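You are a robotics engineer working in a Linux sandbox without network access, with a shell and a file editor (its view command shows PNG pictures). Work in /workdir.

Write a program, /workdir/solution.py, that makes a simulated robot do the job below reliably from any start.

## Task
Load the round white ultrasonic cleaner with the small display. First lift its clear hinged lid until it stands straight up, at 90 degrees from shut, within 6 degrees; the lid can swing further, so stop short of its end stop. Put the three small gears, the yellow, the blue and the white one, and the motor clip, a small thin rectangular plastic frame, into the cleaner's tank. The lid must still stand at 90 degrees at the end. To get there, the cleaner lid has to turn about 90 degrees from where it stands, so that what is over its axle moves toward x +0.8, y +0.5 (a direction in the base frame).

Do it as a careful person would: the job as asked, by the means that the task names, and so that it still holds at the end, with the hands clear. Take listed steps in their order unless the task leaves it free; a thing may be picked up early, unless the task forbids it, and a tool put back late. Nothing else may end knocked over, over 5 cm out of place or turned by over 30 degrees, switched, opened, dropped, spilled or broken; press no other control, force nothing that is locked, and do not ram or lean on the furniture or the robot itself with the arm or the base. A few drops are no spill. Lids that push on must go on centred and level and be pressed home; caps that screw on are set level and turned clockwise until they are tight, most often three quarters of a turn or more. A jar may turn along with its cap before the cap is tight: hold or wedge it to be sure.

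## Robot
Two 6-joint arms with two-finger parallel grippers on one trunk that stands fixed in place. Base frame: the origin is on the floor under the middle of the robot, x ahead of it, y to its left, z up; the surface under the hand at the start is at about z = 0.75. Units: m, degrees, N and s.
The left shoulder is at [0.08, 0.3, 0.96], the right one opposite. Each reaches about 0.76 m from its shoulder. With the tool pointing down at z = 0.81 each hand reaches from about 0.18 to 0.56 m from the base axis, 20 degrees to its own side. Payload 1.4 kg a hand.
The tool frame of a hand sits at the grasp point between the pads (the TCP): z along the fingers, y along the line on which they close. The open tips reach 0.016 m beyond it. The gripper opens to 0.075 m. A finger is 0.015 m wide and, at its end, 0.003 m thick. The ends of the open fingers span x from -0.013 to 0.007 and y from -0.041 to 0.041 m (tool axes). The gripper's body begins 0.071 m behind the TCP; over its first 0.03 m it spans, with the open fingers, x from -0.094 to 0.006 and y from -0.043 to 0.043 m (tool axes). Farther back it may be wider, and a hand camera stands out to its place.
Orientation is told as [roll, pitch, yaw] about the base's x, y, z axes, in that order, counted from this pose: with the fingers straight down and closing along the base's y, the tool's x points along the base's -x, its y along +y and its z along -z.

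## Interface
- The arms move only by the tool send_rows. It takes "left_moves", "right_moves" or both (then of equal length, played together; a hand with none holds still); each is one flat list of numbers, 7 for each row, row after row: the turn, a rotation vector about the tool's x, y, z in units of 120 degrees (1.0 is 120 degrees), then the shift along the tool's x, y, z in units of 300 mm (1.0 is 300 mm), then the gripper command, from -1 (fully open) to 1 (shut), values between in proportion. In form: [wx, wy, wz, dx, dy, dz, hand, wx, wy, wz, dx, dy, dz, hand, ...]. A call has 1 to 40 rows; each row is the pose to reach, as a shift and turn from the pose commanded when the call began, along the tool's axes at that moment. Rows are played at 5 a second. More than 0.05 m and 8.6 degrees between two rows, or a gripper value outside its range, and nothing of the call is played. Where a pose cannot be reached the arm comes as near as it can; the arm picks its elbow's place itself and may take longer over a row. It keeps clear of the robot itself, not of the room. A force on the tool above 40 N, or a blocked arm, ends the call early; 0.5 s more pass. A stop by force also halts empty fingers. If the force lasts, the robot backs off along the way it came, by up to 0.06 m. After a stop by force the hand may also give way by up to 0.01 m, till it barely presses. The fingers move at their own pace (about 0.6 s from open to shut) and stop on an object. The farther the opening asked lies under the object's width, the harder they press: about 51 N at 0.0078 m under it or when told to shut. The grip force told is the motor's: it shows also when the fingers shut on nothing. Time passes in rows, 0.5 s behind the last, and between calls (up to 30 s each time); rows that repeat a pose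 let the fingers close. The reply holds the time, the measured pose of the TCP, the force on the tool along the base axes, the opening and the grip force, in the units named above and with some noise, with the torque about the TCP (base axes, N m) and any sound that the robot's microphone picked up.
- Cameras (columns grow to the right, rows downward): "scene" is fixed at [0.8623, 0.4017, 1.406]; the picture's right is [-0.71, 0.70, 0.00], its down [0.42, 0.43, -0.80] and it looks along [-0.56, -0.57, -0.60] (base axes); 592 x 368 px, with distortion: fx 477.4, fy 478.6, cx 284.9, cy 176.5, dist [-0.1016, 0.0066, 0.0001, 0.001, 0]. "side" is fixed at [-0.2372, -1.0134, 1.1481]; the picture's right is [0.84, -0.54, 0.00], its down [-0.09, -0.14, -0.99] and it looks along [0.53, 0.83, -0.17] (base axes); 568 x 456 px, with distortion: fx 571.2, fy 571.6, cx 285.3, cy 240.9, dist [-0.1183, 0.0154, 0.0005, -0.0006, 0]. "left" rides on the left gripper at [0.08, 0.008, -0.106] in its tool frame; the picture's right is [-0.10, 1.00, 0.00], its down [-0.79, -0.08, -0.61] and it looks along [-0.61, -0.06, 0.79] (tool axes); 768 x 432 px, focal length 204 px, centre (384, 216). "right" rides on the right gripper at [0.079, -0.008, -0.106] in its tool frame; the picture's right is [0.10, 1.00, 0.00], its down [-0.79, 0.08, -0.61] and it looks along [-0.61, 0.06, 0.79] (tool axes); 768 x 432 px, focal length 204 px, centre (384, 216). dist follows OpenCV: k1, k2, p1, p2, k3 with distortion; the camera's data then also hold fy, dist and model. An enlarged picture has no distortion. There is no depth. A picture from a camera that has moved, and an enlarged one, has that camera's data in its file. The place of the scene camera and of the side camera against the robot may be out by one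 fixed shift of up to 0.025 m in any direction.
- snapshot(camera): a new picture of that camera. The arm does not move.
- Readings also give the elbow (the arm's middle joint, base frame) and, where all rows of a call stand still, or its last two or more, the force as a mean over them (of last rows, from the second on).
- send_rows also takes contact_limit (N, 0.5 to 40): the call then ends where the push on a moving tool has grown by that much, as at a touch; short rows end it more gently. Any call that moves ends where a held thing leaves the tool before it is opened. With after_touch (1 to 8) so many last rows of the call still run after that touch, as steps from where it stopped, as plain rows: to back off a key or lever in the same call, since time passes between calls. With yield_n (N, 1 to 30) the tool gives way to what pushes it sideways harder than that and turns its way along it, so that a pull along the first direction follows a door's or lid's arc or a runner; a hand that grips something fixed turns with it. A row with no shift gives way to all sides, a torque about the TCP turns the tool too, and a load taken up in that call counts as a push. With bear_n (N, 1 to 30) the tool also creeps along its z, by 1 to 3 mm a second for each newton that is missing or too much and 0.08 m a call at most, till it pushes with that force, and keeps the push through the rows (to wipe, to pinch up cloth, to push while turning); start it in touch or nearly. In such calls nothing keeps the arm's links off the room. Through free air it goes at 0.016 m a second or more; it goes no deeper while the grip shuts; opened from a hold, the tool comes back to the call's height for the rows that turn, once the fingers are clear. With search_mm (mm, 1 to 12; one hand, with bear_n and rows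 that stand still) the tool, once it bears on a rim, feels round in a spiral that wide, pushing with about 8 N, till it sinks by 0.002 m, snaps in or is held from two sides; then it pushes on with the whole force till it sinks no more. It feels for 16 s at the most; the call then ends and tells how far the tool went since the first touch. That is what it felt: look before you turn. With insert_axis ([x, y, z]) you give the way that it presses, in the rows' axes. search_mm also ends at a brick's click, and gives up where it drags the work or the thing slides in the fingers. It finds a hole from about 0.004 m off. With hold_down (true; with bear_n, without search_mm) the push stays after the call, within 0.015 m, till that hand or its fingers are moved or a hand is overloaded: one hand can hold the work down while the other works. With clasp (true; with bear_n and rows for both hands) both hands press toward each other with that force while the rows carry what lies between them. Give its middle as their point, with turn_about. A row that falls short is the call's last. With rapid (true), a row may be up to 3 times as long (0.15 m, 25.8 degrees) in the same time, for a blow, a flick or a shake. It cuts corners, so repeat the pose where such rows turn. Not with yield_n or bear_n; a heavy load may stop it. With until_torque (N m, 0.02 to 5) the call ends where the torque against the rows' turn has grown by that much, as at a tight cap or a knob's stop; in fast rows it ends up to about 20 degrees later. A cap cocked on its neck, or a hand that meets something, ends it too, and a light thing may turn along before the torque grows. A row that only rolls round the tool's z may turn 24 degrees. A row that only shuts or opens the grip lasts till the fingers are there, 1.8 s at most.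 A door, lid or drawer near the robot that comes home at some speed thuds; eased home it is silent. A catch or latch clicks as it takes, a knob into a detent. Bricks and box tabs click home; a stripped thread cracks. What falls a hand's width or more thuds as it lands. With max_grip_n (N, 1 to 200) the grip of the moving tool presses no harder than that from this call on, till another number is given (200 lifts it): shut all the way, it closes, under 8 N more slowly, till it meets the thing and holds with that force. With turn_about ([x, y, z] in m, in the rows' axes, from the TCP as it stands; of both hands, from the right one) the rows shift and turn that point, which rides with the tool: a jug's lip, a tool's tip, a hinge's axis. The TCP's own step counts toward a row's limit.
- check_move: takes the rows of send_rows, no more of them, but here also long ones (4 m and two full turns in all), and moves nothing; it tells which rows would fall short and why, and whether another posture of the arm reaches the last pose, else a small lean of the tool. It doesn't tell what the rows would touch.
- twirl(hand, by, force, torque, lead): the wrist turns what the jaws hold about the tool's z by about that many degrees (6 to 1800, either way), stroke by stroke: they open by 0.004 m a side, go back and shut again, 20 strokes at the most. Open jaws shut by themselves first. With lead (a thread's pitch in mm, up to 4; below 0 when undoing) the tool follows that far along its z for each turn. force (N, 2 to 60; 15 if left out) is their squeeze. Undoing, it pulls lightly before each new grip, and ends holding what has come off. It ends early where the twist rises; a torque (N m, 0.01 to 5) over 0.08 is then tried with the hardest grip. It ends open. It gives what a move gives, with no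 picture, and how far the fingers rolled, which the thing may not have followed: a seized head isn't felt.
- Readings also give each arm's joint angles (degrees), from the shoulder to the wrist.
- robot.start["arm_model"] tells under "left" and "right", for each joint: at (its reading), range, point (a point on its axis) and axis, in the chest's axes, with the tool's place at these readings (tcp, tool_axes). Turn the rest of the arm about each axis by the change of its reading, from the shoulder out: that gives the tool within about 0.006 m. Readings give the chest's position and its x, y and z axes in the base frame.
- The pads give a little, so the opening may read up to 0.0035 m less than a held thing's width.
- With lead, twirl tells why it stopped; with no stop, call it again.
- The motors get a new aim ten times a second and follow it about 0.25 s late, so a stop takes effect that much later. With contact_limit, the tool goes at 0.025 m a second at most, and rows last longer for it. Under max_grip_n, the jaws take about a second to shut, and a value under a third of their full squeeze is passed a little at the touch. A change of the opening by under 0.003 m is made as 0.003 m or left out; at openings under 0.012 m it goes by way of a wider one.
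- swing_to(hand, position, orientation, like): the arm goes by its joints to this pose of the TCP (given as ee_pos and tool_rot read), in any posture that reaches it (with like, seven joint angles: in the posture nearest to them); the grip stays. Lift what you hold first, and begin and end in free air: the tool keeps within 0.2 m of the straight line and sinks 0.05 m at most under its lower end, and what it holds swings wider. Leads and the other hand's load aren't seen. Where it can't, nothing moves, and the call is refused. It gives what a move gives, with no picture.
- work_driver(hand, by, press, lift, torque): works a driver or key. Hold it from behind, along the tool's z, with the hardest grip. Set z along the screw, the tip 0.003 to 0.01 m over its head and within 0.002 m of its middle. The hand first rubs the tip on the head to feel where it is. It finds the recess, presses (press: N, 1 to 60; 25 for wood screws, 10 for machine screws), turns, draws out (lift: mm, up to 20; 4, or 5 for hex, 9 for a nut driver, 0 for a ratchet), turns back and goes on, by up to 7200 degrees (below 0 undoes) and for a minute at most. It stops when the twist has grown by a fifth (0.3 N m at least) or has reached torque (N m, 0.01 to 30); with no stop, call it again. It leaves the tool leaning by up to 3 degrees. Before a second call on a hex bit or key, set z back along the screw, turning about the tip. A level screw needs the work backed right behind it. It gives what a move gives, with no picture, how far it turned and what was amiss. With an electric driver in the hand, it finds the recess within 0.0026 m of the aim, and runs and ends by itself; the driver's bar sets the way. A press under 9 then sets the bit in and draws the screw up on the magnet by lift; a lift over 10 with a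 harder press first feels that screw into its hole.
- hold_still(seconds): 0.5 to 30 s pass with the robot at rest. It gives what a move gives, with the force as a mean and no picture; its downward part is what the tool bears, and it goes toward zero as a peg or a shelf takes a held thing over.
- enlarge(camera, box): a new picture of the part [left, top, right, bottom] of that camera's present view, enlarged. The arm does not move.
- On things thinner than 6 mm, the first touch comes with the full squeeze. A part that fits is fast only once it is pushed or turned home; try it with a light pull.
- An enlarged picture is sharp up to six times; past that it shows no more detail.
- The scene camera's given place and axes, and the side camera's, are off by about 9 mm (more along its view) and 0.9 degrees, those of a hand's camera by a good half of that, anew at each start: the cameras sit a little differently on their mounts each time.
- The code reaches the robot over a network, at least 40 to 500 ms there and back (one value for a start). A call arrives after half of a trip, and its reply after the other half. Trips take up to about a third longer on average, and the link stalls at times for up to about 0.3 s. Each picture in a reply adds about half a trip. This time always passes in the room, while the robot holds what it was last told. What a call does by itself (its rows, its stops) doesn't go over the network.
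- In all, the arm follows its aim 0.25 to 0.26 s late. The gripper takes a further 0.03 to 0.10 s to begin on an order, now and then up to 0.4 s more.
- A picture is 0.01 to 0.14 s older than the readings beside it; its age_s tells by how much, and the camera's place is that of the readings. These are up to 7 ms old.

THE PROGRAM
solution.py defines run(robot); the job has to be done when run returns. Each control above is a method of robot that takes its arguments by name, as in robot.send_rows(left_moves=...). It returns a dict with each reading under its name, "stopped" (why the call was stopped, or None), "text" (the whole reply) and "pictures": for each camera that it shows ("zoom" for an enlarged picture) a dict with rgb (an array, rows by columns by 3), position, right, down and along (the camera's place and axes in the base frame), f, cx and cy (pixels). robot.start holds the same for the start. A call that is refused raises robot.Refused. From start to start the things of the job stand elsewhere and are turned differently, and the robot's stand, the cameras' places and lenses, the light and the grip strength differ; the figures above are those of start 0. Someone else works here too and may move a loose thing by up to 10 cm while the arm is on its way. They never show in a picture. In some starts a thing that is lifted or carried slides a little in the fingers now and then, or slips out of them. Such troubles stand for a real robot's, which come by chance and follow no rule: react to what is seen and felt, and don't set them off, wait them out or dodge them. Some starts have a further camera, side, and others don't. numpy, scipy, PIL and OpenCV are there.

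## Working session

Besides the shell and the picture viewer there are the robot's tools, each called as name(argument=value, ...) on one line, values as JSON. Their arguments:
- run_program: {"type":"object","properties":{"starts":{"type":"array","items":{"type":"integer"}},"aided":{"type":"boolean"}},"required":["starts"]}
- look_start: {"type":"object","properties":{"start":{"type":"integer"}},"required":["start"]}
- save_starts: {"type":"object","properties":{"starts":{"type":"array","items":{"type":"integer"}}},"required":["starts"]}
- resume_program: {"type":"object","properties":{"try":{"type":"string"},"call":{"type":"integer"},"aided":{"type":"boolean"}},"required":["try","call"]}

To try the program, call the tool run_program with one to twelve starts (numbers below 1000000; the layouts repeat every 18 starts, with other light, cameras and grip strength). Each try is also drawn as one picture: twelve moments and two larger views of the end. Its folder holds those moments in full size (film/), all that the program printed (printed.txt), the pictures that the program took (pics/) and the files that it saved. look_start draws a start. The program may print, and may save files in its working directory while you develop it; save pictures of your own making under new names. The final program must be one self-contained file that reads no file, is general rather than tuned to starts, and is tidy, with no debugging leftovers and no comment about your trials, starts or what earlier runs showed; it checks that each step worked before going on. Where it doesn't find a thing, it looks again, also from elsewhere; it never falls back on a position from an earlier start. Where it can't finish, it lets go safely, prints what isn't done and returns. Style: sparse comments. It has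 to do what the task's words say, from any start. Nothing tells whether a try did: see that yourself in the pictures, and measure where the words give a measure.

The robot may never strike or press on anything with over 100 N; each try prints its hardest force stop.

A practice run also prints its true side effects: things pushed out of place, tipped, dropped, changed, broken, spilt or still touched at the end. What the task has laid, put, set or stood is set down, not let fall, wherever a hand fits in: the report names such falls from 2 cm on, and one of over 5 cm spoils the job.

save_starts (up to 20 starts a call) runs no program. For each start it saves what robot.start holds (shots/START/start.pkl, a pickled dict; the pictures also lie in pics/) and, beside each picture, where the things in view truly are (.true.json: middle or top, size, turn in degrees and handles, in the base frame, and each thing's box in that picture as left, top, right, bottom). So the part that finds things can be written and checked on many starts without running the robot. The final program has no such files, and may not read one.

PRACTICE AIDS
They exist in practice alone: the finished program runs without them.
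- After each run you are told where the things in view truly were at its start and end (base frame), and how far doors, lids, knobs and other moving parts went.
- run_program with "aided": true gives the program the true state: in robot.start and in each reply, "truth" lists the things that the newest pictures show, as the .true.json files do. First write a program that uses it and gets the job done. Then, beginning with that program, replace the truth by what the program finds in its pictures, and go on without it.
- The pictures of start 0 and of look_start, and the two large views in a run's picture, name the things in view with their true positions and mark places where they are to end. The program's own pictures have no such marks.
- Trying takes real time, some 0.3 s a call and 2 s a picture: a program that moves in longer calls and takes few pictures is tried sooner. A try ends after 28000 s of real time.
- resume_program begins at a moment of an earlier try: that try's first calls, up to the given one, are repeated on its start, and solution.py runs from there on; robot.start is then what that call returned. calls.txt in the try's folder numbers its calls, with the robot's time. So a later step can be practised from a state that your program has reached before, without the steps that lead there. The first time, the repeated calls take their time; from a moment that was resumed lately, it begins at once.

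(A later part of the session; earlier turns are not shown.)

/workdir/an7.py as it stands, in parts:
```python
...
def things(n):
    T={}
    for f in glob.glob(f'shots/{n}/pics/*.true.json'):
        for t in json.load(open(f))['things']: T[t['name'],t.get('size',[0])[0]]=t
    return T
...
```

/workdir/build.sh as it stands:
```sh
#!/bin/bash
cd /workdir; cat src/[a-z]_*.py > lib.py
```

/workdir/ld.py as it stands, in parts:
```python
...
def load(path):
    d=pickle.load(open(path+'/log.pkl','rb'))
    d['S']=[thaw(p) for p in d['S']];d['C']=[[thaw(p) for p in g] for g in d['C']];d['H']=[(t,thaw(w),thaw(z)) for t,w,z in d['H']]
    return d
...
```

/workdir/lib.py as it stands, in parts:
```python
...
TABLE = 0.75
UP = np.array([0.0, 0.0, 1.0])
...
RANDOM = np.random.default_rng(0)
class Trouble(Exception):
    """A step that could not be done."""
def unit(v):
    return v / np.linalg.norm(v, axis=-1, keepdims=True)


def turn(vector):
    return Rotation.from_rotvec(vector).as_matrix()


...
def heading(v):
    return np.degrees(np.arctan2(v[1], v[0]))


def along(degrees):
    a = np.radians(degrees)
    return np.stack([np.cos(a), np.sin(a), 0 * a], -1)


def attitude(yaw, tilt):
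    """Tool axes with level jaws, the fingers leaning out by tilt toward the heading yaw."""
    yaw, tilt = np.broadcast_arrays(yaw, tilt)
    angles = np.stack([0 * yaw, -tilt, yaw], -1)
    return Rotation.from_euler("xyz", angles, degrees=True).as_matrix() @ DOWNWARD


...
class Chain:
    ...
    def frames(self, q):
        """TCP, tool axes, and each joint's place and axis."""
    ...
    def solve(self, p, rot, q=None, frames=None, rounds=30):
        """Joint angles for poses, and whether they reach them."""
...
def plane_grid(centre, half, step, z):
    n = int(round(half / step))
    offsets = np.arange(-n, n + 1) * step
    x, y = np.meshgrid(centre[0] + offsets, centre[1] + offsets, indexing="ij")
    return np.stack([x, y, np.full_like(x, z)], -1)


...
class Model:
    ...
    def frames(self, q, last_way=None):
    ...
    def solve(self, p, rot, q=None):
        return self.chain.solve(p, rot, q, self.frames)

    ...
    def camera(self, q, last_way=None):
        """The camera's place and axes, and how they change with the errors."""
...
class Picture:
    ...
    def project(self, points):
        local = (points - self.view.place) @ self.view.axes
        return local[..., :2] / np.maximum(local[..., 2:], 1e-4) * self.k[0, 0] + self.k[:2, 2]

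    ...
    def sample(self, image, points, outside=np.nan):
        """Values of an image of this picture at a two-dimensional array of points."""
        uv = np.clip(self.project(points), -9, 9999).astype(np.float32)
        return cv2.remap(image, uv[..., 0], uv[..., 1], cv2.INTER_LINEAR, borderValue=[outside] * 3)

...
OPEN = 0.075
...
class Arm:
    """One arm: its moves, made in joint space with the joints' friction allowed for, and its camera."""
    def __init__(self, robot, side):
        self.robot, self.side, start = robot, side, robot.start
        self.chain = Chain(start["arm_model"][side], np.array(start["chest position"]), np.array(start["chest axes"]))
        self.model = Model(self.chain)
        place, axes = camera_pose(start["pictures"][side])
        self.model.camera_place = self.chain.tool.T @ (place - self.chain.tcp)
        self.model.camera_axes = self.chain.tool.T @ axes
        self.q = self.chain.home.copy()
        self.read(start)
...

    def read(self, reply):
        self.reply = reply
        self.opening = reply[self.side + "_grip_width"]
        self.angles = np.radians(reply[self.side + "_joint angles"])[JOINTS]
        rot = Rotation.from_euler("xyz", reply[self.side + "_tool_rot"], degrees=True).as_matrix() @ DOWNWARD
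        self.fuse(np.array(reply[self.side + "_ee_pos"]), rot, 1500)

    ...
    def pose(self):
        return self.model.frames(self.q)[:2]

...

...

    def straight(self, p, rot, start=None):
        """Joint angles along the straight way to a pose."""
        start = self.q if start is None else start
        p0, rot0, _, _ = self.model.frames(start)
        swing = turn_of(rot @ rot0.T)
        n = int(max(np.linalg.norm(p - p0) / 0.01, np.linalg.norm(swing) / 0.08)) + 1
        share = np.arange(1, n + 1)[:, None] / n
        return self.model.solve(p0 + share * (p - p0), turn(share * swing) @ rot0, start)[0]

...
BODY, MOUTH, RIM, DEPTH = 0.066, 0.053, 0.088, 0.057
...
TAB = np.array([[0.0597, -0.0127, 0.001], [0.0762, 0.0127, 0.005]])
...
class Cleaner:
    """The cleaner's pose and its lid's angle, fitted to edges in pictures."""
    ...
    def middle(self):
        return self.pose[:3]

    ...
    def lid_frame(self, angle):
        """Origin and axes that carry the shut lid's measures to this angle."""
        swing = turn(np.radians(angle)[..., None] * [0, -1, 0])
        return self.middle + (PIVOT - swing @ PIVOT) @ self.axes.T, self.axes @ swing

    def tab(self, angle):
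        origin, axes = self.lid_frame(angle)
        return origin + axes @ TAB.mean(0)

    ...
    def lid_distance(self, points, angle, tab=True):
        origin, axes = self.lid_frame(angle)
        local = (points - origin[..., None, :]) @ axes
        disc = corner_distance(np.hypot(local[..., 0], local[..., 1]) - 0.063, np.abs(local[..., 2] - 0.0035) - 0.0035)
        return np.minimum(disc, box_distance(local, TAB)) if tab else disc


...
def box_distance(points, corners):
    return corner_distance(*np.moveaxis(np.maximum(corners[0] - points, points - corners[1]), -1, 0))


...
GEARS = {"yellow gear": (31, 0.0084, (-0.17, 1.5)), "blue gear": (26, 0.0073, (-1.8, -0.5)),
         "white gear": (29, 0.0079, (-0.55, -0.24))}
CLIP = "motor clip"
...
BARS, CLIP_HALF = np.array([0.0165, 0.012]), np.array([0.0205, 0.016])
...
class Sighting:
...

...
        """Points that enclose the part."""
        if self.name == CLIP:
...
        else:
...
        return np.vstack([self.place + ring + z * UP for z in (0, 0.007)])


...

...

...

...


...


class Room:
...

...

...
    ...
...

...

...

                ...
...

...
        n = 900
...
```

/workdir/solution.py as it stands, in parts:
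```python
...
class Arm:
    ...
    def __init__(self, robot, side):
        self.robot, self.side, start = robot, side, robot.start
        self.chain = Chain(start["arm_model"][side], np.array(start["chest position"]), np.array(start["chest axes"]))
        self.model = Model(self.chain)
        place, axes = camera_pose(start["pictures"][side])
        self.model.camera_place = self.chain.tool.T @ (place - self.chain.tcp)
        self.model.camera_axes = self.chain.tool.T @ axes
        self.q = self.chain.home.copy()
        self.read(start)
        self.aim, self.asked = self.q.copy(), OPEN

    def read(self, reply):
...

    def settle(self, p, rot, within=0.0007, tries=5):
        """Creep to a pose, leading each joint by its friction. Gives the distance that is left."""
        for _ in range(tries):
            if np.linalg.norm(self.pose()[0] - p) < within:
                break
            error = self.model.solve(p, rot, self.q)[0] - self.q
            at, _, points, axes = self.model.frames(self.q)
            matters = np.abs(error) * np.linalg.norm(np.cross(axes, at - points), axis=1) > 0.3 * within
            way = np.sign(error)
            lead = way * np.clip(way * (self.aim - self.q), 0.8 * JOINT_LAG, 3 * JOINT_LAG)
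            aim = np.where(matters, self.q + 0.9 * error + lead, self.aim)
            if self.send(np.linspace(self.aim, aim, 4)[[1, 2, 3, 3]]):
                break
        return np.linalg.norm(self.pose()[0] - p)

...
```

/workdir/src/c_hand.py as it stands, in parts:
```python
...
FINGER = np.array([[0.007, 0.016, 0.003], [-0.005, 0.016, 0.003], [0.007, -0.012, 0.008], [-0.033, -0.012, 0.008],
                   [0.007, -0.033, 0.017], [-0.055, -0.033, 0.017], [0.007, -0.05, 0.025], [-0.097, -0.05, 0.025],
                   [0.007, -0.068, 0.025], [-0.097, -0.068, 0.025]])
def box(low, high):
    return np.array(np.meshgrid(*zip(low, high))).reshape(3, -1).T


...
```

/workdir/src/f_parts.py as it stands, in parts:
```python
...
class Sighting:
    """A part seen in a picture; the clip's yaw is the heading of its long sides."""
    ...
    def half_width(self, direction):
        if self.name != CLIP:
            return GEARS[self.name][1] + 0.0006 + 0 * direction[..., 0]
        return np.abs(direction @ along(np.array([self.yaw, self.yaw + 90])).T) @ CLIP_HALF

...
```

View /workdir/v/a.png

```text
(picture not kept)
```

```bash
cd /workdir
cat >> src/c_hand.py <<'E'


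def hand_points(opening):
    """Points on the fingers, the gripper's body and the camera in the tool frame."""
    levels = [0.016, 0.013, 0.009, 0.004, -0.003, -0.012, -0.022, -0.033, -0.042, -0.05, -0.068]
    back, front = (np.stack([np.interp(levels, edge[:, 1], column) for column in edge.T], 1)
                   for edge in (FINGER[-2::-2], FINGER[::-2]))
    x, z, thick = np.vstack([back, (back + front) / 2, front]).T
    fingers = [np.c_[x, side * (opening / 2 + t), z] for side in (-1, 1) for t in (0 * thick, thick)]
    body = np.array(np.meshgrid(np.linspace(-0.097, 0.007, 5), np.linspace(-0.043, 0.043, 4), [-0.09, -0.062]))
    stalk = np.linspace([0, 0, -0.1], [0.07, 0, -0.118], 5)
    return np.vstack([*fingers, body.reshape(3, -1).T, stalk, box((0.074, -0.02, -0.136), (0.104, 0.02, -0.106))])


def pinch_point(tilt):
    """Where a flat thing on the table lies between the pads when the fingertips touch the table, in the tool frame."""
    t = np.radians(tilt)
    x = np.interp(tilt, [-30, 0, 20, 55], [-0.003, 0.0005, 0.002, 0.005])
    depth = np.maximum(0.005 * np.sin(t), -0.004 * np.sin(t))
    return np.stack([x, 0 * x, 0.016 + 0 * x], -1), depth - x * np.sin(t)
E
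cat > src/g_room.py <<'E'


CEILING = TABLE + 0.07  # Loose things on the table are taken to be no taller.
STAND = np.array([[-0.2, -0.44, 0.0], [0.165, 0.44, 0.878]])
LINK_RADIUS = 0.045


class Clutter:
    """What may stand round a part: all the space through which no picture shows bare table."""

    STEP = 0.0025

    def __init__(self, part, pictures, fresh, cleaner):
        heights = np.arange(TABLE + self.STEP, CEILING, self.STEP)
        cells = plane_grid(part.place, 0.17, self.STEP, 0) + heights[:, None, None, None] * UP
        self.corner = cells[0, 0, 0]

        def bare(picture, mask, where):
            return picture.sample(mask, where.reshape(-1, *where.shape[2:])).reshape(where.shape[:-1])

        free = np.zeros(cells.shape[:-1], bool)
        for picture in pictures:
            free |= bare(picture, picture.wood, cells) > 0.9
        seen_free, seen = False, False
        for picture in fresh:
            mask = np.where(picture.hidden, np.nan, picture.wood).astype(np.float32)
            cv2.fillConvexPoly(mask, cv2.convexHull(picture.project(part.corners(0.002)).astype(np.int32)), 1)
            values = bare(picture, mask, cells)
            free |= values > 0.9
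            seen_free, seen = seen_free | (values[:3] > 0.5), seen | np.isfinite(values[:3])
        free[:3] &= seen_free | ~seen
        free |= np.linalg.norm((cells - cleaner.middle)[..., :2], axis=-1) < BODY + 0.008
        solid = ndimage.binary_opening(~free, np.ones((1, 2, 2)))
        solid = np.logical_or.accumulate(solid[::-1])[::-1]
        solid[:, [0, -1]] = solid[:, :, [0, -1]] = True
        depth = ndimage.distance_transform_edt(solid)
        self.field = self.STEP * np.where(solid, 0.5 - depth, ndimage.distance_transform_edt(~solid) - 0.5)

    def distance(self, points):
        index = np.moveaxis((points - self.corner) / self.STEP, -1, 0)[[2, 0, 1]]
        aside = ndimage.map_coordinates(self.field, index, order=1, mode="nearest")
        above = points[..., 2] - CEILING
        return np.where(above > 0, np.hypot(np.maximum(aside, 0), above), aside)


def carried(p, rot, points):
    """Points of the tool frame in the base frame, for poses in batches."""
    return p[..., None, :] + points @ rot.swapaxes(-1, -2)


def link_points(joints):
    """Points along the forearm and the wrist."""
    forearm = joints[..., 2:3, :] + np.linspace(0, 1, 6)[:, None] * (joints[..., 3:4, :] - joints[..., 2:3, :])
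    return np.concatenate([forearm, joints[..., 4:, :]], -2)


class Room:
    """What the arms must keep clear of, and ways round it."""

    def __init__(self, arms):
        self.arms, self.cleaner = arms, None

    def fixed_distance(self, arm, points):
        gaps = [box_distance(points, STAND)]
        for other in self.arms:
            if other is not arm:
                p, rot, joints, _ = other.model.frames(other.q)
                balls = np.vstack([link_points(joints), carried(p, rot, np.array([[-0.03, 0, -0.04], [0.06, 0, -0.11]]))])
                gaps.append(cKDTree(balls).query(points)[0] - 0.075)
        if self.cleaner:
            gaps.append(self.cleaner.distance(points))
        return np.min(gaps, 0)

    def link_gap(self, arm, q):
        return self.fixed_distance(arm, link_points(arm.model.frames(q)[2])).min(-1) - LINK_RADIUS

    def gap(self, arm, q):
        """How far the arm and its load are from anything, the loose things taken at their tallest."""
        points = carried(*arm.model.frames(q)[:2], np.vstack([hand_points(arm.opening), arm.load]))
        gaps = np.minimum(self.fixed_distance(arm, points), points[..., 2] - CEILING)
        return np.minimum(gaps.min(-1), self.link_gap(arm, q))

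    def route(self, arm, goal):
        """Joint angles to go through to the goal, keeping clear."""
        ends = np.array([arm.q, goal])
        end_places, end_gaps = arm.model.frames(ends)[0], self.gap(arm, ends)

        def clear(a, b, margin):
            q = np.linspace(a, b, int(np.abs(b - a).max() / 0.04) + 3)
            away = np.linalg.norm(arm.model.frames(q)[0][:, None] - end_places, axis=-1)
            return (self.gap(arm, q) > np.minimum(margin, (0.7 * end_gaps - 0.002 + 0.1 * away).min(1))).all()

        def length(a, b):
            return np.linalg.norm((a - b) * [2, 2, 2, 1, 1, 0.5], axis=-1)

        if clear(arm.q, goal, 0.02):
            return [goal]
        blend = arm.q + RANDOM.uniform(-0.1, 1.1, (400, 1)) * (goal - arm.q)
        stops = blend + RANDOM.normal(size=(400, 6)) * RANDOM.uniform(0.05, 0.6, (400, 1))
        stops = np.clip(stops, arm.chain.low, arm.chain.high)
        stops = stops[self.gap(arm, stops) > 0.025]
        stops = stops[np.argsort(length(stops, arm.q) + length(stops, goal))][:120]
        for margin in (0.02, 0.01):
            outward, inward = [], []
            for stop in stops:
                leaves, arrives = clear(arm.q, stop, margin), clear(stop, goal, margin)
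                if leaves and arrives:
                    return [stop, goal]
                outward += [stop] * int(leaves)
                inward += [stop] * int(arrives)
            for a, b in sorted(((a, b) for a in outward[:15] for b in inward[:15]), key=lambda pair: length(*pair)):
                if clear(a, b, margin):
                    return [a, b, goal]
        raise Trouble("no clear way for the arm")

    def viewpoint(self, arm, target, distance, merit, avoid=()):
        """Joint angles for a look at a target; merit rates the directions from it to the camera."""
        n = 900
        yaw = heading(target - arm.chain.points[0]) + RANDOM.uniform(-110, 110, n)
        rot = attitude(yaw, RANDOM.uniform(-10, 70, n)) @ turn(RANDOM.normal(0, 0.15, (n, 1)) * [1, 0, 0])
        rays = unit(np.c_[RANDOM.uniform(-0.45, 0.02, n), RANDOM.uniform(-0.4, 0.4, n), np.ones(n)])
        ranges = distance * RANDOM.uniform(0.9, 1.5, n)
        p = target - (rot @ (arm.model.camera_place + rays * ranges[:, None])[..., None])[..., 0]
        toward = -(rot @ rays[..., None])[..., 0]
        q, good = arm.reach(p, rot)
        scores = merit(toward) - ranges / distance - 0.15 * np.abs(q - arm.q).max(1)
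        for earlier in avoid:
            scores -= 2 * np.maximum(0, 0.6 - np.linalg.norm(toward - unit(earlier - target), axis=1))
        if self.cleaner and self.cleaner.distance(target) > 0.01 and target[2] < CEILING:
            sight = target + toward[:, None] * np.linspace(0.02, 0.15, 10)[:, None]
            scores -= 2 * (self.cleaner.distance(sight, lid=False).min(1) < 0.01)
        good[good] = self.gap(arm, q[good]) > 0.025
        if not good.any():
            raise Trouble("no place to look from")
        best = np.flatnonzero(good)[scores[good].argmax()]
        return q[best], scores[best]
E
python3 - <<'E'
import re
s=open('src/f_parts.py').read()
s=s.replace('''    def corners(self):
        """Points that enclose the part."""
        if self.name == CLIP:
            half = np.r_[BARS + [0.0075, 0.005], 0]
            ring = box(-half, half) @ turn(np.radians(self.yaw) * UP).T
        else:
            ring = along(np.arange(0, 360, 30)) * (GEARS[self.name][1] + 0.001)
''','''    def corners(self, margin=0.0):
        """Points that enclose the part."""
        if self.name == CLIP:
            half = np.r_[CLIP_HALF + 2 * margin, 0]
            ring = box(-half, half)[:4] @ turn(np.radians(self.yaw) * UP).T
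        else:
            ring = along(np.arange(0, 360, 45)) * (GEARS[self.name][1] + 0.001 + margin)
''')
open('src/f_parts.py','w').write(s)
s=open('src/d_arm.py').read()
a=s.index('    def settle(');b=s.index('    def straight(')
s=s[:a]+'''    def reach(self, p, rot):
        """Joint angles for poses in the arm's usual posture, and whether they reach them."""
        seed = self.chain.home + np.zeros(np.shape(p)[:-1] + (1,))
        out = p - self.chain.points[0]
        seed[..., 0] = np.arctan2(out[..., 1], out[..., 0])
        return self.model.solve(p, rot, seed)

'''+s[b:]
s=s.replace("        self.aim, self.asked = self.q.copy(), OPEN\n","        self.aim, self.asked, self.load = self.q.copy(), OPEN, np.zeros((0, 3))\n")
open('src/d_arm.py','w').write(s)
E
./build.sh; python3 -c "
from lib import *
print(box((-1,-2,0),(1,2,0)));print(hand_points(.02).shape)"
```

```text
[[-1 -2  0]
 [-1 -2  0]
 [ 1 -2  0]
 [ 1 -2  0]
 [-1  2  0]
 [-1  2  0]
 [ 1  2  0]
 [ 1  2  0]]
(185, 3)
```

```bash
cd /workdir
python3 - <<'E'
s=open('src/f_parts.py').read()
s=s.replace("box(-half, half)[:4]","box(-half, half)[::2]")
open('src/f_parts.py','w').write(s)
s=open('src/c_hand.py').read()
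a=s.index('def pinch_point')
s=s[:a]+'''def pinch_offset(rot):
    """From the TCP to the spot that the pads close over when the fingertips stand on the table."""
    corners = np.array([[0.007, 0, 0.004], [0.007, 0, 0.013], [0.005, 0, 0.016], [-0.004, 0, 0.016], [-0.012, 0, 0.008]])
    tip = np.vstack([np.linspace(a, b, int(np.linalg.norm(b - a) / 0.0004)) for a, b in zip(corners, corners[1:])])
    tip = tip @ rot.swapaxes(-1, -2)
    lowest = tip[..., 2:].min(-2)
    near = tip[..., 2:] < lowest[..., None, :] + 0.003
    return np.concatenate([(tip[..., :2] * near).sum(-2) / near.sum(-2), lowest], -1)
'''
s=s.replace('''    """Points on the fingers, the gripper's body and the camera in the tool frame."""
''','''    """Points on the fingers, the gripper's body and the camera in the tool frame, for one or many openings."""
''')
s=s.replace('''    fingers = [np.c_[x, side * (opening / 2 + t), z] for side in (-1, 1) for t in (0 * thick, thick)]
''','''    fingers = np.vstack([np.c_[x, side * t, z] for side in (-1, 1) for t in (0 * thick, thick)])
''')
s=s.replace('''    return np.vstack([*fingers, body.reshape(3, -1).T, stalk, box((0.074, -0.02, -0.136), (0.104, 0.02, -0.106))])
''','''    shut = np.vstack([fingers, body.reshape(3, -1).T, stalk, box((0.074, -0.02, -0.136), (0.104, 0.02, -0.106))])
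    travel = np.zeros_like(shut)
    travel[:len(fingers), 1] = np.repeat([-0.5, 0.5], len(fingers) // 2)
    return shut + np.multiply.outer(opening, travel)
''')
open('src/c_hand.py','w').write(s)
E
cat > src/h_plans.py <<'E'


TAB_GRIP, PAD = np.array([0.072, 0, 0.003]), np.array([0.0005, 0, 0.011])
TAB_OPENING, RELEASE = 0.044, 0.007


class Plan:
    """A pose of the tool, reached along a straight line from p + away."""

    def __init__(self, arm, p, rot, away, opening, gap, cost):
        self.arm, self.p, self.rot, self.away = arm, p, rot, away
        self.opening, self.gap, self.cost = opening, gap, cost

    def joints(self, share):
        return self.arm.reach(self.p + share * self.away, self.rot)[0]


def crowding(gap, enough):
    return 3 * np.maximum(0, 1 - gap / enough) ** 2


def strain(arm, q):
    """A cost for joints near their limits."""
    return np.maximum(0, 1 - np.minimum(q - arm.chain.low, arm.chain.high - q) / 0.2).sum(-1)


def best_plan(room, arm, p, rot, away, opening, gap, cost):
    """The cheapest of these ways in that the arm can go, or None."""
    for batch in np.array_split(np.argsort(cost)[:1200], 4):
        q, reached = arm.reach(p[batch, None] + np.linspace(0, 1, 3)[:, None] * away[batch, None], rot[batch, None])
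        links = room.link_gap(arm, q).min(1)
        total = cost[batch] + 0.5 * strain(arm, q).max(1) + crowding(links, 0.015)
        total[~reached.all(1) | (links < 0)] = np.inf
        if np.isfinite(total).any():
            i = batch[total.argmin()]
            return Plan(arm, p[i], rot[i], away[i], opening[i], gap[i], total.min())
    return None


def plan_grasp(room, arm, part, clutter):
    """A way to pinch a part where it lies."""
    radial = heading(part.place - arm.chain.points[0])
    yaw, tilt, spare = (g.ravel() for g in np.meshgrid(np.arange(-120, 121, 6), np.arange(-10, 56, 5), [0.004, 0.008]))
    rot = attitude(radial + yaw, tilt)
    p = part.place - pinch_offset(rot)
    away = unit(UP - rot[:, :, 2])
    away *= (CEILING + 0.025 - TABLE) / away[:, 2:]
    opening = np.minimum(2 * (part.half_width(rot[:, :, 1]) + spare), OPEN)
    cost = np.abs(tilt - 8) / 40 + np.abs(yaw) / 250 + 0.6 * (spare < 0.005)
    if part.name == CLIP:
        askew = np.abs((radial + yaw - part.yaw + 90) % 180 - 90)
        cost += (np.minimum(askew, 90 - askew) / 20) ** 2 + 0.4 * (askew > 45)
    keep = arm.reach(p, rot)[1]
    if not keep.any():
        return None
    p, rot, away, opening, cost = p[keep], rot[keep], away[keep], opening[keep], cost[keep]
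    hand, gap = carried(p, rot, hand_points(opening)), np.inf
    for share in (0, 0.15, 0.4, 0.7, 1):
        points = hand + share * away[:, None]
        gap = np.minimum(gap, np.minimum(clutter.distance(points), room.fixed_distance(arm, points) - 0.003).min(1))
    return best_plan(room, arm, p, rot, away, opening, gap, cost + crowding(gap, 0.009))


def plan_placing(room, arm, opening, load, held, taken):
    """A way to set a load, picked up with the tool's axes at held, on the tank's floor beside the places taken."""
    cleaner, n = room.cleaner, 5000
    yaw = heading(cleaner.middle - arm.chain.points[0]) + RANDOM.uniform(-120, 120, n)
    rot = attitude(yaw, RANDOM.uniform(-5, 55, n)) @ turn(RANDOM.normal(0, 0.12, (n, 1)) * [1, 0, 0])
    spot = along(RANDOM.uniform(0, 360, n)) * RANDOM.uniform(0, 0.036, (n, 1))
    drop = RANDOM.uniform(0.004, 0.012, n)
    shape = np.vstack([hand_points(opening + RELEASE), load])
    p = cleaner.middle + (spot - DEPTH * UP) @ cleaner.axes.T
    near_spot = np.min([np.linalg.norm((p - other)[:, :2], axis=1) for other in taken] + [np.full(n, 1.0)], 0)
    lowest = (shape @ rot[:, 2].T).min(0)
    p = p - (rot @ load.mean(0)) * [1, 1, 0] + (drop - lowest)[:, None] * UP
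    slant = np.arccos(np.clip(rot[:, 2] @ held[2], -1, 1))
    cost = slant + 60 * (drop - 0.004) + 0.4 * crowding(near_spot, 0.024)
    away = np.tile((DEPTH + 0.028) * UP, (n, 1))
    gap, keep = np.full(n, np.inf), np.arange(n)
    for share in (0, 0.3, 0.6, 1):
        points = carried(p[keep] + share * away[keep], rot[keep], shape)
        points[..., 2] = np.maximum(points[..., 2], cleaner.middle[2] - DEPTH + 0.015)
        gap[keep] = np.minimum(gap[keep], cleaner.distance(points).min(1))
        keep = keep[gap[keep] > 0.002]
    if len(keep) < 4:
        return None
    cost += crowding(gap, 0.012)
    return best_plan(room, arm, p[keep], rot[keep], away[keep], np.full(len(keep), opening + RELEASE), gap[keep], cost[keep])


def lid_poses(cleaner, angle, flip, tilt, lean):
    """Poses that hold the lid's tab by its sides."""
    rot = cleaner.axes @ attitude(180 + flip, tilt) @ turn(np.radians(lean)[..., None] * [1, 0, 0])
    origin, axes = cleaner.lid_frame(angle)
    return origin + axes @ TAB_GRIP - rot @ PAD, rot


def plan_lid(room, arm, goal):
    """The cost and the steps (angle, flip, tilt, lean) of the best way to take the lid to an angle by its tab."""
    cleaner, best = room.cleaner, (np.inf, None)
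    angles = np.linspace(cleaner.angle, goal, int(abs(goal - cleaner.angle) / 10.1) + 2)
    tilt, lean = (g.ravel() for g in np.meshgrid(np.arange(-25, 71, 5), np.arange(-20, 21, 4)))
    change = ((tilt[:, None] - tilt) / 14) ** 2 + ((lean[:, None] - lean) / 8) ** 2
    for flip in (0, 180):
        total, came_from = np.zeros(len(tilt)), []
        for angle in angles:
            p, rot = lid_poses(cleaner, angle, flip, tilt, lean)
            q, reached = arm.reach(p, rot)
            if not reached.any():
                total += np.inf
                break
            hand = carried(p, rot, hand_points(2 * TAB[1, 1]))
            gap = np.minimum(cleaner.distance(hand, lid=False), cleaner.lid_distance(hand, angle, tab=False)).min(1)
            cost = crowding(gap, 0.006) + (lean / 10) ** 2 + 0.5 * strain(arm, q) + np.where(reached, 0, np.inf)
            if angle in angles[[0, -1]]:
                cost += np.where(arm.reach(p + 0.035 * unit(UP - rot[:, :, 2]), rot)[1], 0, np.inf)
            came_from.append((total + change).argmin(1))
            total = (total + change).min(1) + cost
        if total.min() < best[0]:
            states = [total.argmin()]
            for back in came_from[:0:-1]:
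                states.insert(0, back[states[0]])
            best = total.min(), np.c_[angles, flip + 0 * angles, tilt[states], lean[states]]
    return best
E
./build.sh
cat > t18.py <<'E'
import sys,types
from an7 import *
import time
np.set_printoptions(precision=3,suppress=True,linewidth=220)
NM={.018:'yellow gear',.015:'blue gear',.016:'white gear',.032:CLIP}
class NoClutter:
    def distance(s,p): return 1+0*p[...,0]
def angles(R): return 'yaw %4.0f tilt %3.0f lean %3.0f'%(heading(np.cross(R[:,1],UP)),np.degrees(np.arctan2(-R[2,0]*-1*-1,-R[2,2]))*1,np.degrees(np.arcsin(R[2,1])))
for n in map(int,sys.argv[1:]):
    s=pickle.load(open(f'shots/{n}/start.pkl','rb'));T=things(n);rb=types.SimpleNamespace(start=s)
    arms=[Arm(rb,'right'),Arm(rb,'left')];room=Room(arms)
    l=T['cleaner lid',0];piv=np.array(l['pivot']);u=unit((np.array(l['handles'][0])-piv)*[1,1,0])
    c=Cleaner(piv+.069*u);c.pose[5]=np.radians(heading(u));room.cleaner=c
    t=time.time();cost,steps=plan_lid(room,arms[0],90)
    print(n,'lid %.1f'%cost,steps[0,1],steps[:,2].astype(int),steps[:,3].astype(int),'%.1fs'%(time.time()-t))
    c.angle=90.;taken=[]
    for key,th in sorted(T.items()):
        if key[0] not in('spur gear','motor clip'):continue
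        part=Sighting(NM[key[1]],np.r_[th['centre'][:2],TABLE],1,th['yaw']+90)
        for a in arms:
            t=time.time();g=plan_grasp(room,a,part,NoClutter())
            if g is None: continue
            t1=time.time();load=(part.corners()-g.p)@g.rot
            pl=plan_placing(room,a,2*part.half_width(g.rot[:,1]),load,g.rot,taken);t2=time.time()
            print('  ',part.name[:5],a.side[0],'grasp %.1f gap %3.0f'%(g.cost,g.gap*1000),angles(g.rot),'| place',None if pl is None else '%.1f gap %3.0f %s'%(pl.cost,pl.gap*1000,angles(pl.rot)),'%.1f %.1fs'%(t1-t,t2-t1))
            if g.cost<3 and pl: taken.append(pl.p+pl.rot@load.mean(0));break
E
python3 t18.py 0 2 5 14 15 12
```

```text
0 lid 5.0 0.0 [60 60 60 55 50 45 40 40 40 45] [0 0 0 0 0 0 0 0 0 0] 0.8s
   motor r grasp 0.4 gap  32 yaw  -47 tilt  10 lean  -0 | place 1.3 gap   7 yaw   97 tilt  26 lean  -6 0.8 0.5s
   blue  r grasp 0.1 gap 120 yaw   11 tilt  10 lean   0 | place 1.1 gap   7 yaw  -32 tilt  14 lean  15 0.9 0.6s
   white r grasp 0.3 gap 150 yaw    8 tilt  20 lean   0 | place 1.0 gap   8 yaw  -65 tilt  12 lean  18 0.6 0.7s
   yello r grasp 0.1 gap  95 yaw   14 tilt  10 lean   0 | place 1.4 gap   6 yaw  -25 tilt  35 lean   5 0.8 0.5s
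2 lid 5.7 0.0 [65 65 65 60 55 50 45 45 50 55] [0 0 0 0 0 0 0 0 0 0] 1.0s
   motor r grasp 0.4 gap  51 yaw  107 tilt  10 lean   0 | place 1.1 gap   9 yaw   78 tilt  31 lean  -3 0.7 0.5s
   blue  r grasp 0.1 gap 193 yaw    5 tilt  10 lean   0 | place 1.1 gap   7 yaw   76 tilt  23 lean -17 0.7 0.5s
   white r grasp 0.1 gap  42 yaw   24 tilt  10 lean  -0 | place 0.9 gap   8 yaw   59 tilt  32 lean  -9 0.9 0.5s
   yello r grasp 0.2 gap  18 yaw   24 tilt  15 lean  -0 | place 0.9 gap  10 yaw   76 tilt  17 lean -11 0.7 0.7s
5 lid 22.9 0.0 [60 65 70 70 70 70 70 70 70 70] [8 8 8 8 8 8 8 8 8 8] 2.1s
   motor r grasp 0.3 gap 102 yaw   88 tilt  10 lean   0 | place 1.0 gap   9 yaw   39 tilt  32 lean  -1 1.0 0.6s
   blue  r grasp 0.1 gap 178 yaw    6 tilt  10 lean   0 | place 1.2 gap   9 yaw   46 tilt  33 lean   6 1.0 0.5s
   white r grasp 0.1 gap 130 yaw   12 tilt  10 lean   0 | place 1.4 gap   6 yaw   -2 tilt  23 lean  17 0.9 0.7s
   yello r grasp 0.1 gap  69 yaw   19 tilt  10 lean   0 | place 1.4 gap  11 yaw   41 tilt  33 lean   8 0.9 0.5s
14 lid 8.7 180.0 [20 20 25 30 40 50 60 65 70 70] [0 0 0 0 0 0 0 0 0 0] 1.1s
   motor l grasp 2.2 gap  10 yaw   -5 tilt  55 lean   0 | place None 0.3 0.8s
   blue  r grasp 0.9 gap  24 yaw   37 tilt  45 lean   0 | place 0.4 gap  11 yaw   81 tilt  32 lean   5 0.3 0.6s
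   white r grasp 0.3 gap  10 yaw   27 tilt  20 lean   0 | place 0.2 gap  10 yaw   76 tilt  22 lean  -1 0.5 0.5s
   yello r grasp 0.5 gap  10 yaw  111 tilt  -0 lean   0 | place 0.7 gap  12 yaw   67 tilt   7 lean  -7 0.8 0.6s
15 lid 4.4 0.0 [60 60 60 55 50 45 40 35 35 35] [0 0 0 0 0 0 0 0 0 0] 0.8s
   motor r grasp 0.7 gap   8 yaw   -5 tilt -10 lean   0 | place 1.1 gap  10 yaw  128 tilt  17 lean -10 0.6 0.5s
   blue  r grasp 0.1 gap  92 yaw    4 tilt  10 lean  -0 | place 1.0 gap   8 yaw  127 tilt  29 lean -11 0.7 0.6s
   white r grasp 0.1 gap 116 yaw   17 tilt  10 lean   0 | place 1.3 gap   8 yaw  116 tilt  15 lean  -7 0.7 0.5s
   yello r grasp 0.1 gap 108 yaw   14 tilt  10 lean   0 | place 1.1 gap   8 yaw  120 tilt  27 lean  -8 0.7 0.7s
12 lid 5.0 0.0 [60 60 60 55 50 45 40 40 40 45] [0 0 0 0 0 0 0 0 0 0] 0.8s
   motor r grasp 0.2 gap  58 yaw   -9 tilt  10 lean   0 | place 1.3 gap   6 yaw  -22 tilt  25 lean   8 0.8 0.6s
   blue  r grasp 0.1 gap  18 yaw   18 tilt  10 lean  -0 | place 0.7 gap   9 yaw   -5 tilt  15 lean  10 0.8 0.6s
   white r grasp 1.1 gap 126 yaw    7 tilt  50 lean   0 | place 0.9 gap   9 yaw   -3 tilt  39 lean   1 0.3 0.6s
   yello r grasp 0.3 gap 144 yaw    4 tilt  20 lean   0 | place 1.1 gap   7 yaw    5 tilt  21 lean  11 0.5 0.7s
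```

```bash
cd /workdir
python3 - <<'E'
s=open('src/h_plans.py').read()
s=s.replace("cleaner, n = room.cleaner, 5000","cleaner, n = room.cleaner, 12000")
s=s.replace("RANDOM.normal(0, 0.12, (n, 1))","RANDOM.normal(0, 0.2, (n, 1))")
s=s.replace('''    for batch in np.array_split(np.argsort(cost)[:1200], 4):''','''    for batch in np.split(np.argsort(cost), range(300, len(cost), 300)):''')
s=s.replace("    if len(keep) < 4:","    if not len(keep):")
s=s.replace('''            cost = crowding(gap, 0.006) + (lean / 10) ** 2 + 0.5 * strain(arm, q) + np.where(reached, 0, np.inf)
''','''            others = np.minimum(room.fixed_distance(arm, hand, cleaner=False), hand[..., 2] - CEILING).min(1)
            cost = crowding(gap, 0.003) + crowding(others, 0.01) + (lean / 10) ** 2 + ((tilt - 35) / 60) ** 2
            cost += 0.5 * strain(arm, q) + np.where(reached, 0, np.inf)
''')
s=s.replace("np.array([0.072, 0, 0.003]), np.array([0.0005, 0, 0.011])","np.array([0.0725, 0, 0.003]), np.array([0.0005, 0, 0.011])")
open('src/h_plans.py','w').write(s)
s=open('src/g_room.py').read()
s=s.replace("def fixed_distance(self, arm, points):","def fixed_distance(self, arm, points, cleaner=True):").replace("        if self.cleaner:\n            gaps","        if cleaner and self.cleaner:\n            gaps")
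open('src/g_room.py','w').write(s)
E
./build.sh; python3 t18.py 14 0 2 5 6 10
```

```text
14 lid 0.7 180.0 [20 25 30 30 30 30 30 30 30 30] [0 0 0 0 0 0 0 0 0 0] 1.3s
   motor l grasp 2.2 gap  10 yaw   -5 tilt  55 lean   0 | place None 0.3 2.0s
   blue  r grasp 0.9 gap  24 yaw   37 tilt  45 lean   0 | place 0.5 gap  11 yaw   64 tilt  27 lean   6 0.4 1.9s
   white r grasp 0.3 gap  10 yaw   27 tilt  20 lean   0 | place 0.4 gap   9 yaw   72 tilt  18 lean  -6 0.8 1.7s
   yello r grasp 0.5 gap  10 yaw  111 tilt  -0 lean   0 | place 0.6 gap  10 yaw   67 tilt   9 lean  -3 0.8 1.7s
0 lid 0.3 0.0 [40 40 40 40 40 40 40 40 40 45] [0 0 0 0 0 0 0 0 0 0] 0.9s
   motor r grasp 0.4 gap  32 yaw  -47 tilt  10 lean  -0 | place 0.8 gap  10 yaw  -42 tilt  25 lean  11 0.9 1.5s
   blue  r grasp 0.1 gap 120 yaw   11 tilt  10 lean   0 | place 0.7 gap  12 yaw  105 tilt  27 lean -12 0.8 1.7s
   white r grasp 0.3 gap 150 yaw    8 tilt  20 lean   0 | place 1.0 gap   9 yaw  -35 tilt  14 lean  15 0.7 1.8s
   yello r grasp 0.1 gap  95 yaw   14 tilt  10 lean   0 | place 1.1 gap  11 yaw  100 tilt  28 lean  -6 1.1 1.9s
2 lid 0.7 0.0 [45 45 45 45 45 45 45 45 50 55] [0 0 0 0 0 0 0 0 0 0] 1.8s
   motor r grasp 0.4 gap  51 yaw  107 tilt  10 lean   0 | place 0.7 gap   9 yaw   71 tilt  26 lean  -6 1.1 1.8s
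   blue  r grasp 0.1 gap 193 yaw    5 tilt  10 lean   0 | place 0.7 gap   9 yaw   84 tilt  13 lean -14 1.0 1.7s
   white r grasp 0.1 gap  42 yaw   24 tilt  10 lean  -0 | place 0.9 gap   9 yaw   70 tilt  30 lean -13 0.9 1.8s
   yello r grasp 0.2 gap  18 yaw   24 tilt  15 lean  -0 | place 1.1 gap   8 yaw   80 tilt  24 lean  -7 0.7 1.7s
5 lid 14.9 0.0 [50 60 65 70 70 70 70 70 70 70] [8 8 8 8 8 8 8 8 8 8] 1.7s
   motor r grasp 0.3 gap 102 yaw   88 tilt  10 lean   0 | place 1.1 gap   7 yaw   16 tilt  33 lean   3 0.9 1.5s
   blue  r grasp 0.1 gap 178 yaw    6 tilt  10 lean   0 | place 0.8 gap  10 yaw   16 tilt  29 lean  14 0.9 1.8s
   white r grasp 0.1 gap 130 yaw   12 tilt  10 lean   0 | place 1.0 gap   7 yaw   32 tilt  28 lean   1 1.0 1.9s
   yello r grasp 0.1 gap  69 yaw   19 tilt  10 lean   0 | place 1.3 gap   8 yaw   43 tilt  33 lean   4 1.0 1.6s
6 lid 0.5 0.0 [40 40 40 40 40 40 40 40 45 50] [0 0 0 0 0 0 0 0 0 0] 1.8s
   motor r grasp 0.3 gap  43 yaw  100 tilt  10 lean   0 | place 1.1 gap   8 yaw   84 tilt  22 lean -10 1.1 1.7s
   blue  r grasp 0.1 gap 173 yaw    5 tilt  10 lean   0 | place 0.6 gap  11 yaw  110 tilt   8 lean -11 1.0 1.8s
   white r grasp 0.1 gap  94 yaw   14 tilt  10 lean   0 | place 0.8 gap  10 yaw   67 tilt  20 lean  -5 1.1 1.8s
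   yello r grasp 0.1 gap  30 yaw   20 tilt  10 lean   0 | place 0.9 gap   8 yaw   72 tilt  12 lean  -9 1.0 1.4s
10 lid 0.1 0.0 [40 40 40 40 40 40 40 40 40 40] [0 0 0 0 0 0 0 0 0 0] 1.2s
   motor r grasp 0.3 gap  55 yaw  107 tilt  10 lean   0 | place 0.9 gap   8 yaw   95 tilt  15 lean -11 1.1 1.8s
   blue  r grasp 0.1 gap  97 yaw   13 tilt  10 lean   0 | place 0.8 gap   8 yaw  121 tilt  18 lean -13 1.1 1.7s
   white r grasp 0.8 gap 149 yaw   11 tilt  40 lean   0 | place 1.0 gap   9 yaw   77 tilt  20 lean  -5 0.4 1.6s
   yello r grasp 0.1 gap  64 yaw   21 tilt  10 lean  -0 | place 1.0 gap  11 yaw   79 tilt  26 lean  -9 1.1 1.8s
```

```bash
cd /workdir
cat > t19.py <<'E'
exec(open('t18.py').read().split('for n in map')[0])
import lib
n=14
s=pickle.load(open(f'shots/{n}/start.pkl','rb'));T=things(n);rb=types.SimpleNamespace(start=s)
arms=[Arm(rb,'right'),Arm(rb,'left')];room=Room(arms)
l=T['cleaner lid',0];piv=np.array(l['pivot']);u=unit((np.array(l['handles'][0])-piv)*[1,1,0])
c=Cleaner(piv+.069*u);c.pose[5]=np.radians(heading(u));room.cleaner=c;c.angle=90.
th=T['motor clip',.032];print(th);part=Sighting(CLIP,np.r_[th['centre'][:2],TABLE],1,th['yaw']+90)
a=arms[1];g=plan_grasp(room,a,part,NoClutter());load=(part.corners()-g.p)@g.rot;print(load, 2*part.half_width(g.rot[:,1]))
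def bp(room,arm,p,rot,away,opening,gap,cost):
    q,r=arm.reach(p[:,None]+np.linspace(0,1,3)[:,None]*away[:,None],rot[:,None]);lg=room.link_gap(arm,q).min(1)
    print(len(p),r.sum(0),r.all(1).sum(),np.sort(lg[r.all(1)])[-10:])
    for i in np.flatnonzero(r.all(1))[:10]:print(angles(rot[i]),gap[i],lg[i],p[i])
lib.best_plan=bp
for op in (0.05,0.04,0.032,.016):
  plan_placing(room,a,op,load if op>.02 else load*.3+[0,0,.01],g.rot,[])
for k,t in T.items(): print(k,t['centre'],t.get('size'))
E
python3 t19.py
```

```text
{'name': 'motor clip', 'centre': [0.662, -0.028, 0.753], 'size': [0.032, 0.041, 0.006], 'yaw': 10.0, 'tilt': 0, 'foot_top_z': [0.75, 0.756], 'box': [224, 289, 247, 302]}
[[-0.005 -0.016  0.031]
 [ 0.     0.024  0.022]
 [ 0.012 -0.024  0.006]
 [ 0.018  0.016 -0.003]
 [-0.011 -0.016  0.027]
 [-0.005  0.024  0.018]
 [ 0.007 -0.024  0.002]
 [ 0.013  0.016 -0.007]] 0.04773501186907811
256 [0 0 0] 0 []
697 [1 1 0] 0 []
1038 [6 3 3] 3 [-0.021 -0.008  0.005]
yaw  -80 tilt  46 lean   6 0.003928299335676706 0.0049046111257883135 [ 0.522 -0.146  0.812]
yaw  -22 tilt  46 lean   1 0.003181906634008413 -0.021459108289857066 [ 0.532 -0.134  0.81 ]
yaw  -57 tilt  44 lean   5 0.002440209719168735 -0.007657383513566186 [ 0.526 -0.144  0.812]
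1144 [16 12  4] 4 [-0.013  0.002  0.002  0.018]
yaw  -70 tilt  42 lean   3 0.002409645105674318 0.002212654954167642 [ 0.521 -0.135  0.806]
yaw  -64 tilt  43 lean  -1 0.003977857843718631 0.0021530712684280154 [ 0.518 -0.142  0.806]
yaw  -85 tilt  53 lean  -1 0.002022611068725061 0.018084498203079558 [ 0.517 -0.146  0.813]
yaw  -67 tilt  57 lean  13 0.003555350508299457 -0.01290715151999837 [ 0.537 -0.137  0.821]
('cleaner lid', 0) [0.512, -0.133, 0.842] None
('spur gear', 0.018) [0.462, -0.04, 0.753] [0.018, 0.018, 0.007]
('ultrasonic cleaner', 0.132) [0.53, -0.133, 0.794] [0.132, 0.167, 0.088]
('spur gear', 0.015) [0.594, 0.1, 0.753] [0.015, 0.015, 0.007]
('spur gear', 0.016) [0.523, 0.002, 0.753] [0.016, 0.016, 0.007]
('motor clip', 0.032) [0.662, -0.028, 0.753] [0.032, 0.041, 0.006]
('size one-point-seven hex bit', 0.005) [0.42, 0.345, 0.767] [0.005, 0.004, 0.028]
('size two hex bit', 0.005) [0.43, 0.349, 0.767] [0.005, 0.004, 0.028]
('size two-point-four hex bit', 0.005) [0.439, 0.353, 0.767] [0.005, 0.004, 0.028]
('size six star bit', 0.005) [0.408, 0.373, 0.767] [0.005, 0.004, 0.028]
('size two-point-eight hex bit', 0.005) [0.449, 0.357, 0.767] [0.005, 0.004, 0.028]
('size eight star bit', 0.005) [0.418, 0.377, 0.767] [0.005, 0.004, 0.028]
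('size ten star bit', 0.005) [0.427, 0.381, 0.767] [0.005, 0.004, 0.028]
('size fifteen star bit', 0.005) [0.437, 0.385, 0.767] [0.005, 0.004, 0.028]
('size two flat bit', 0.005) [0.396, 0.401, 0.767] [0.005, 0.004, 0.028]
('size two-point-four flat bit', 0.005) [0.406, 0.405, 0.767] [0.005, 0.004, 0.028]
```

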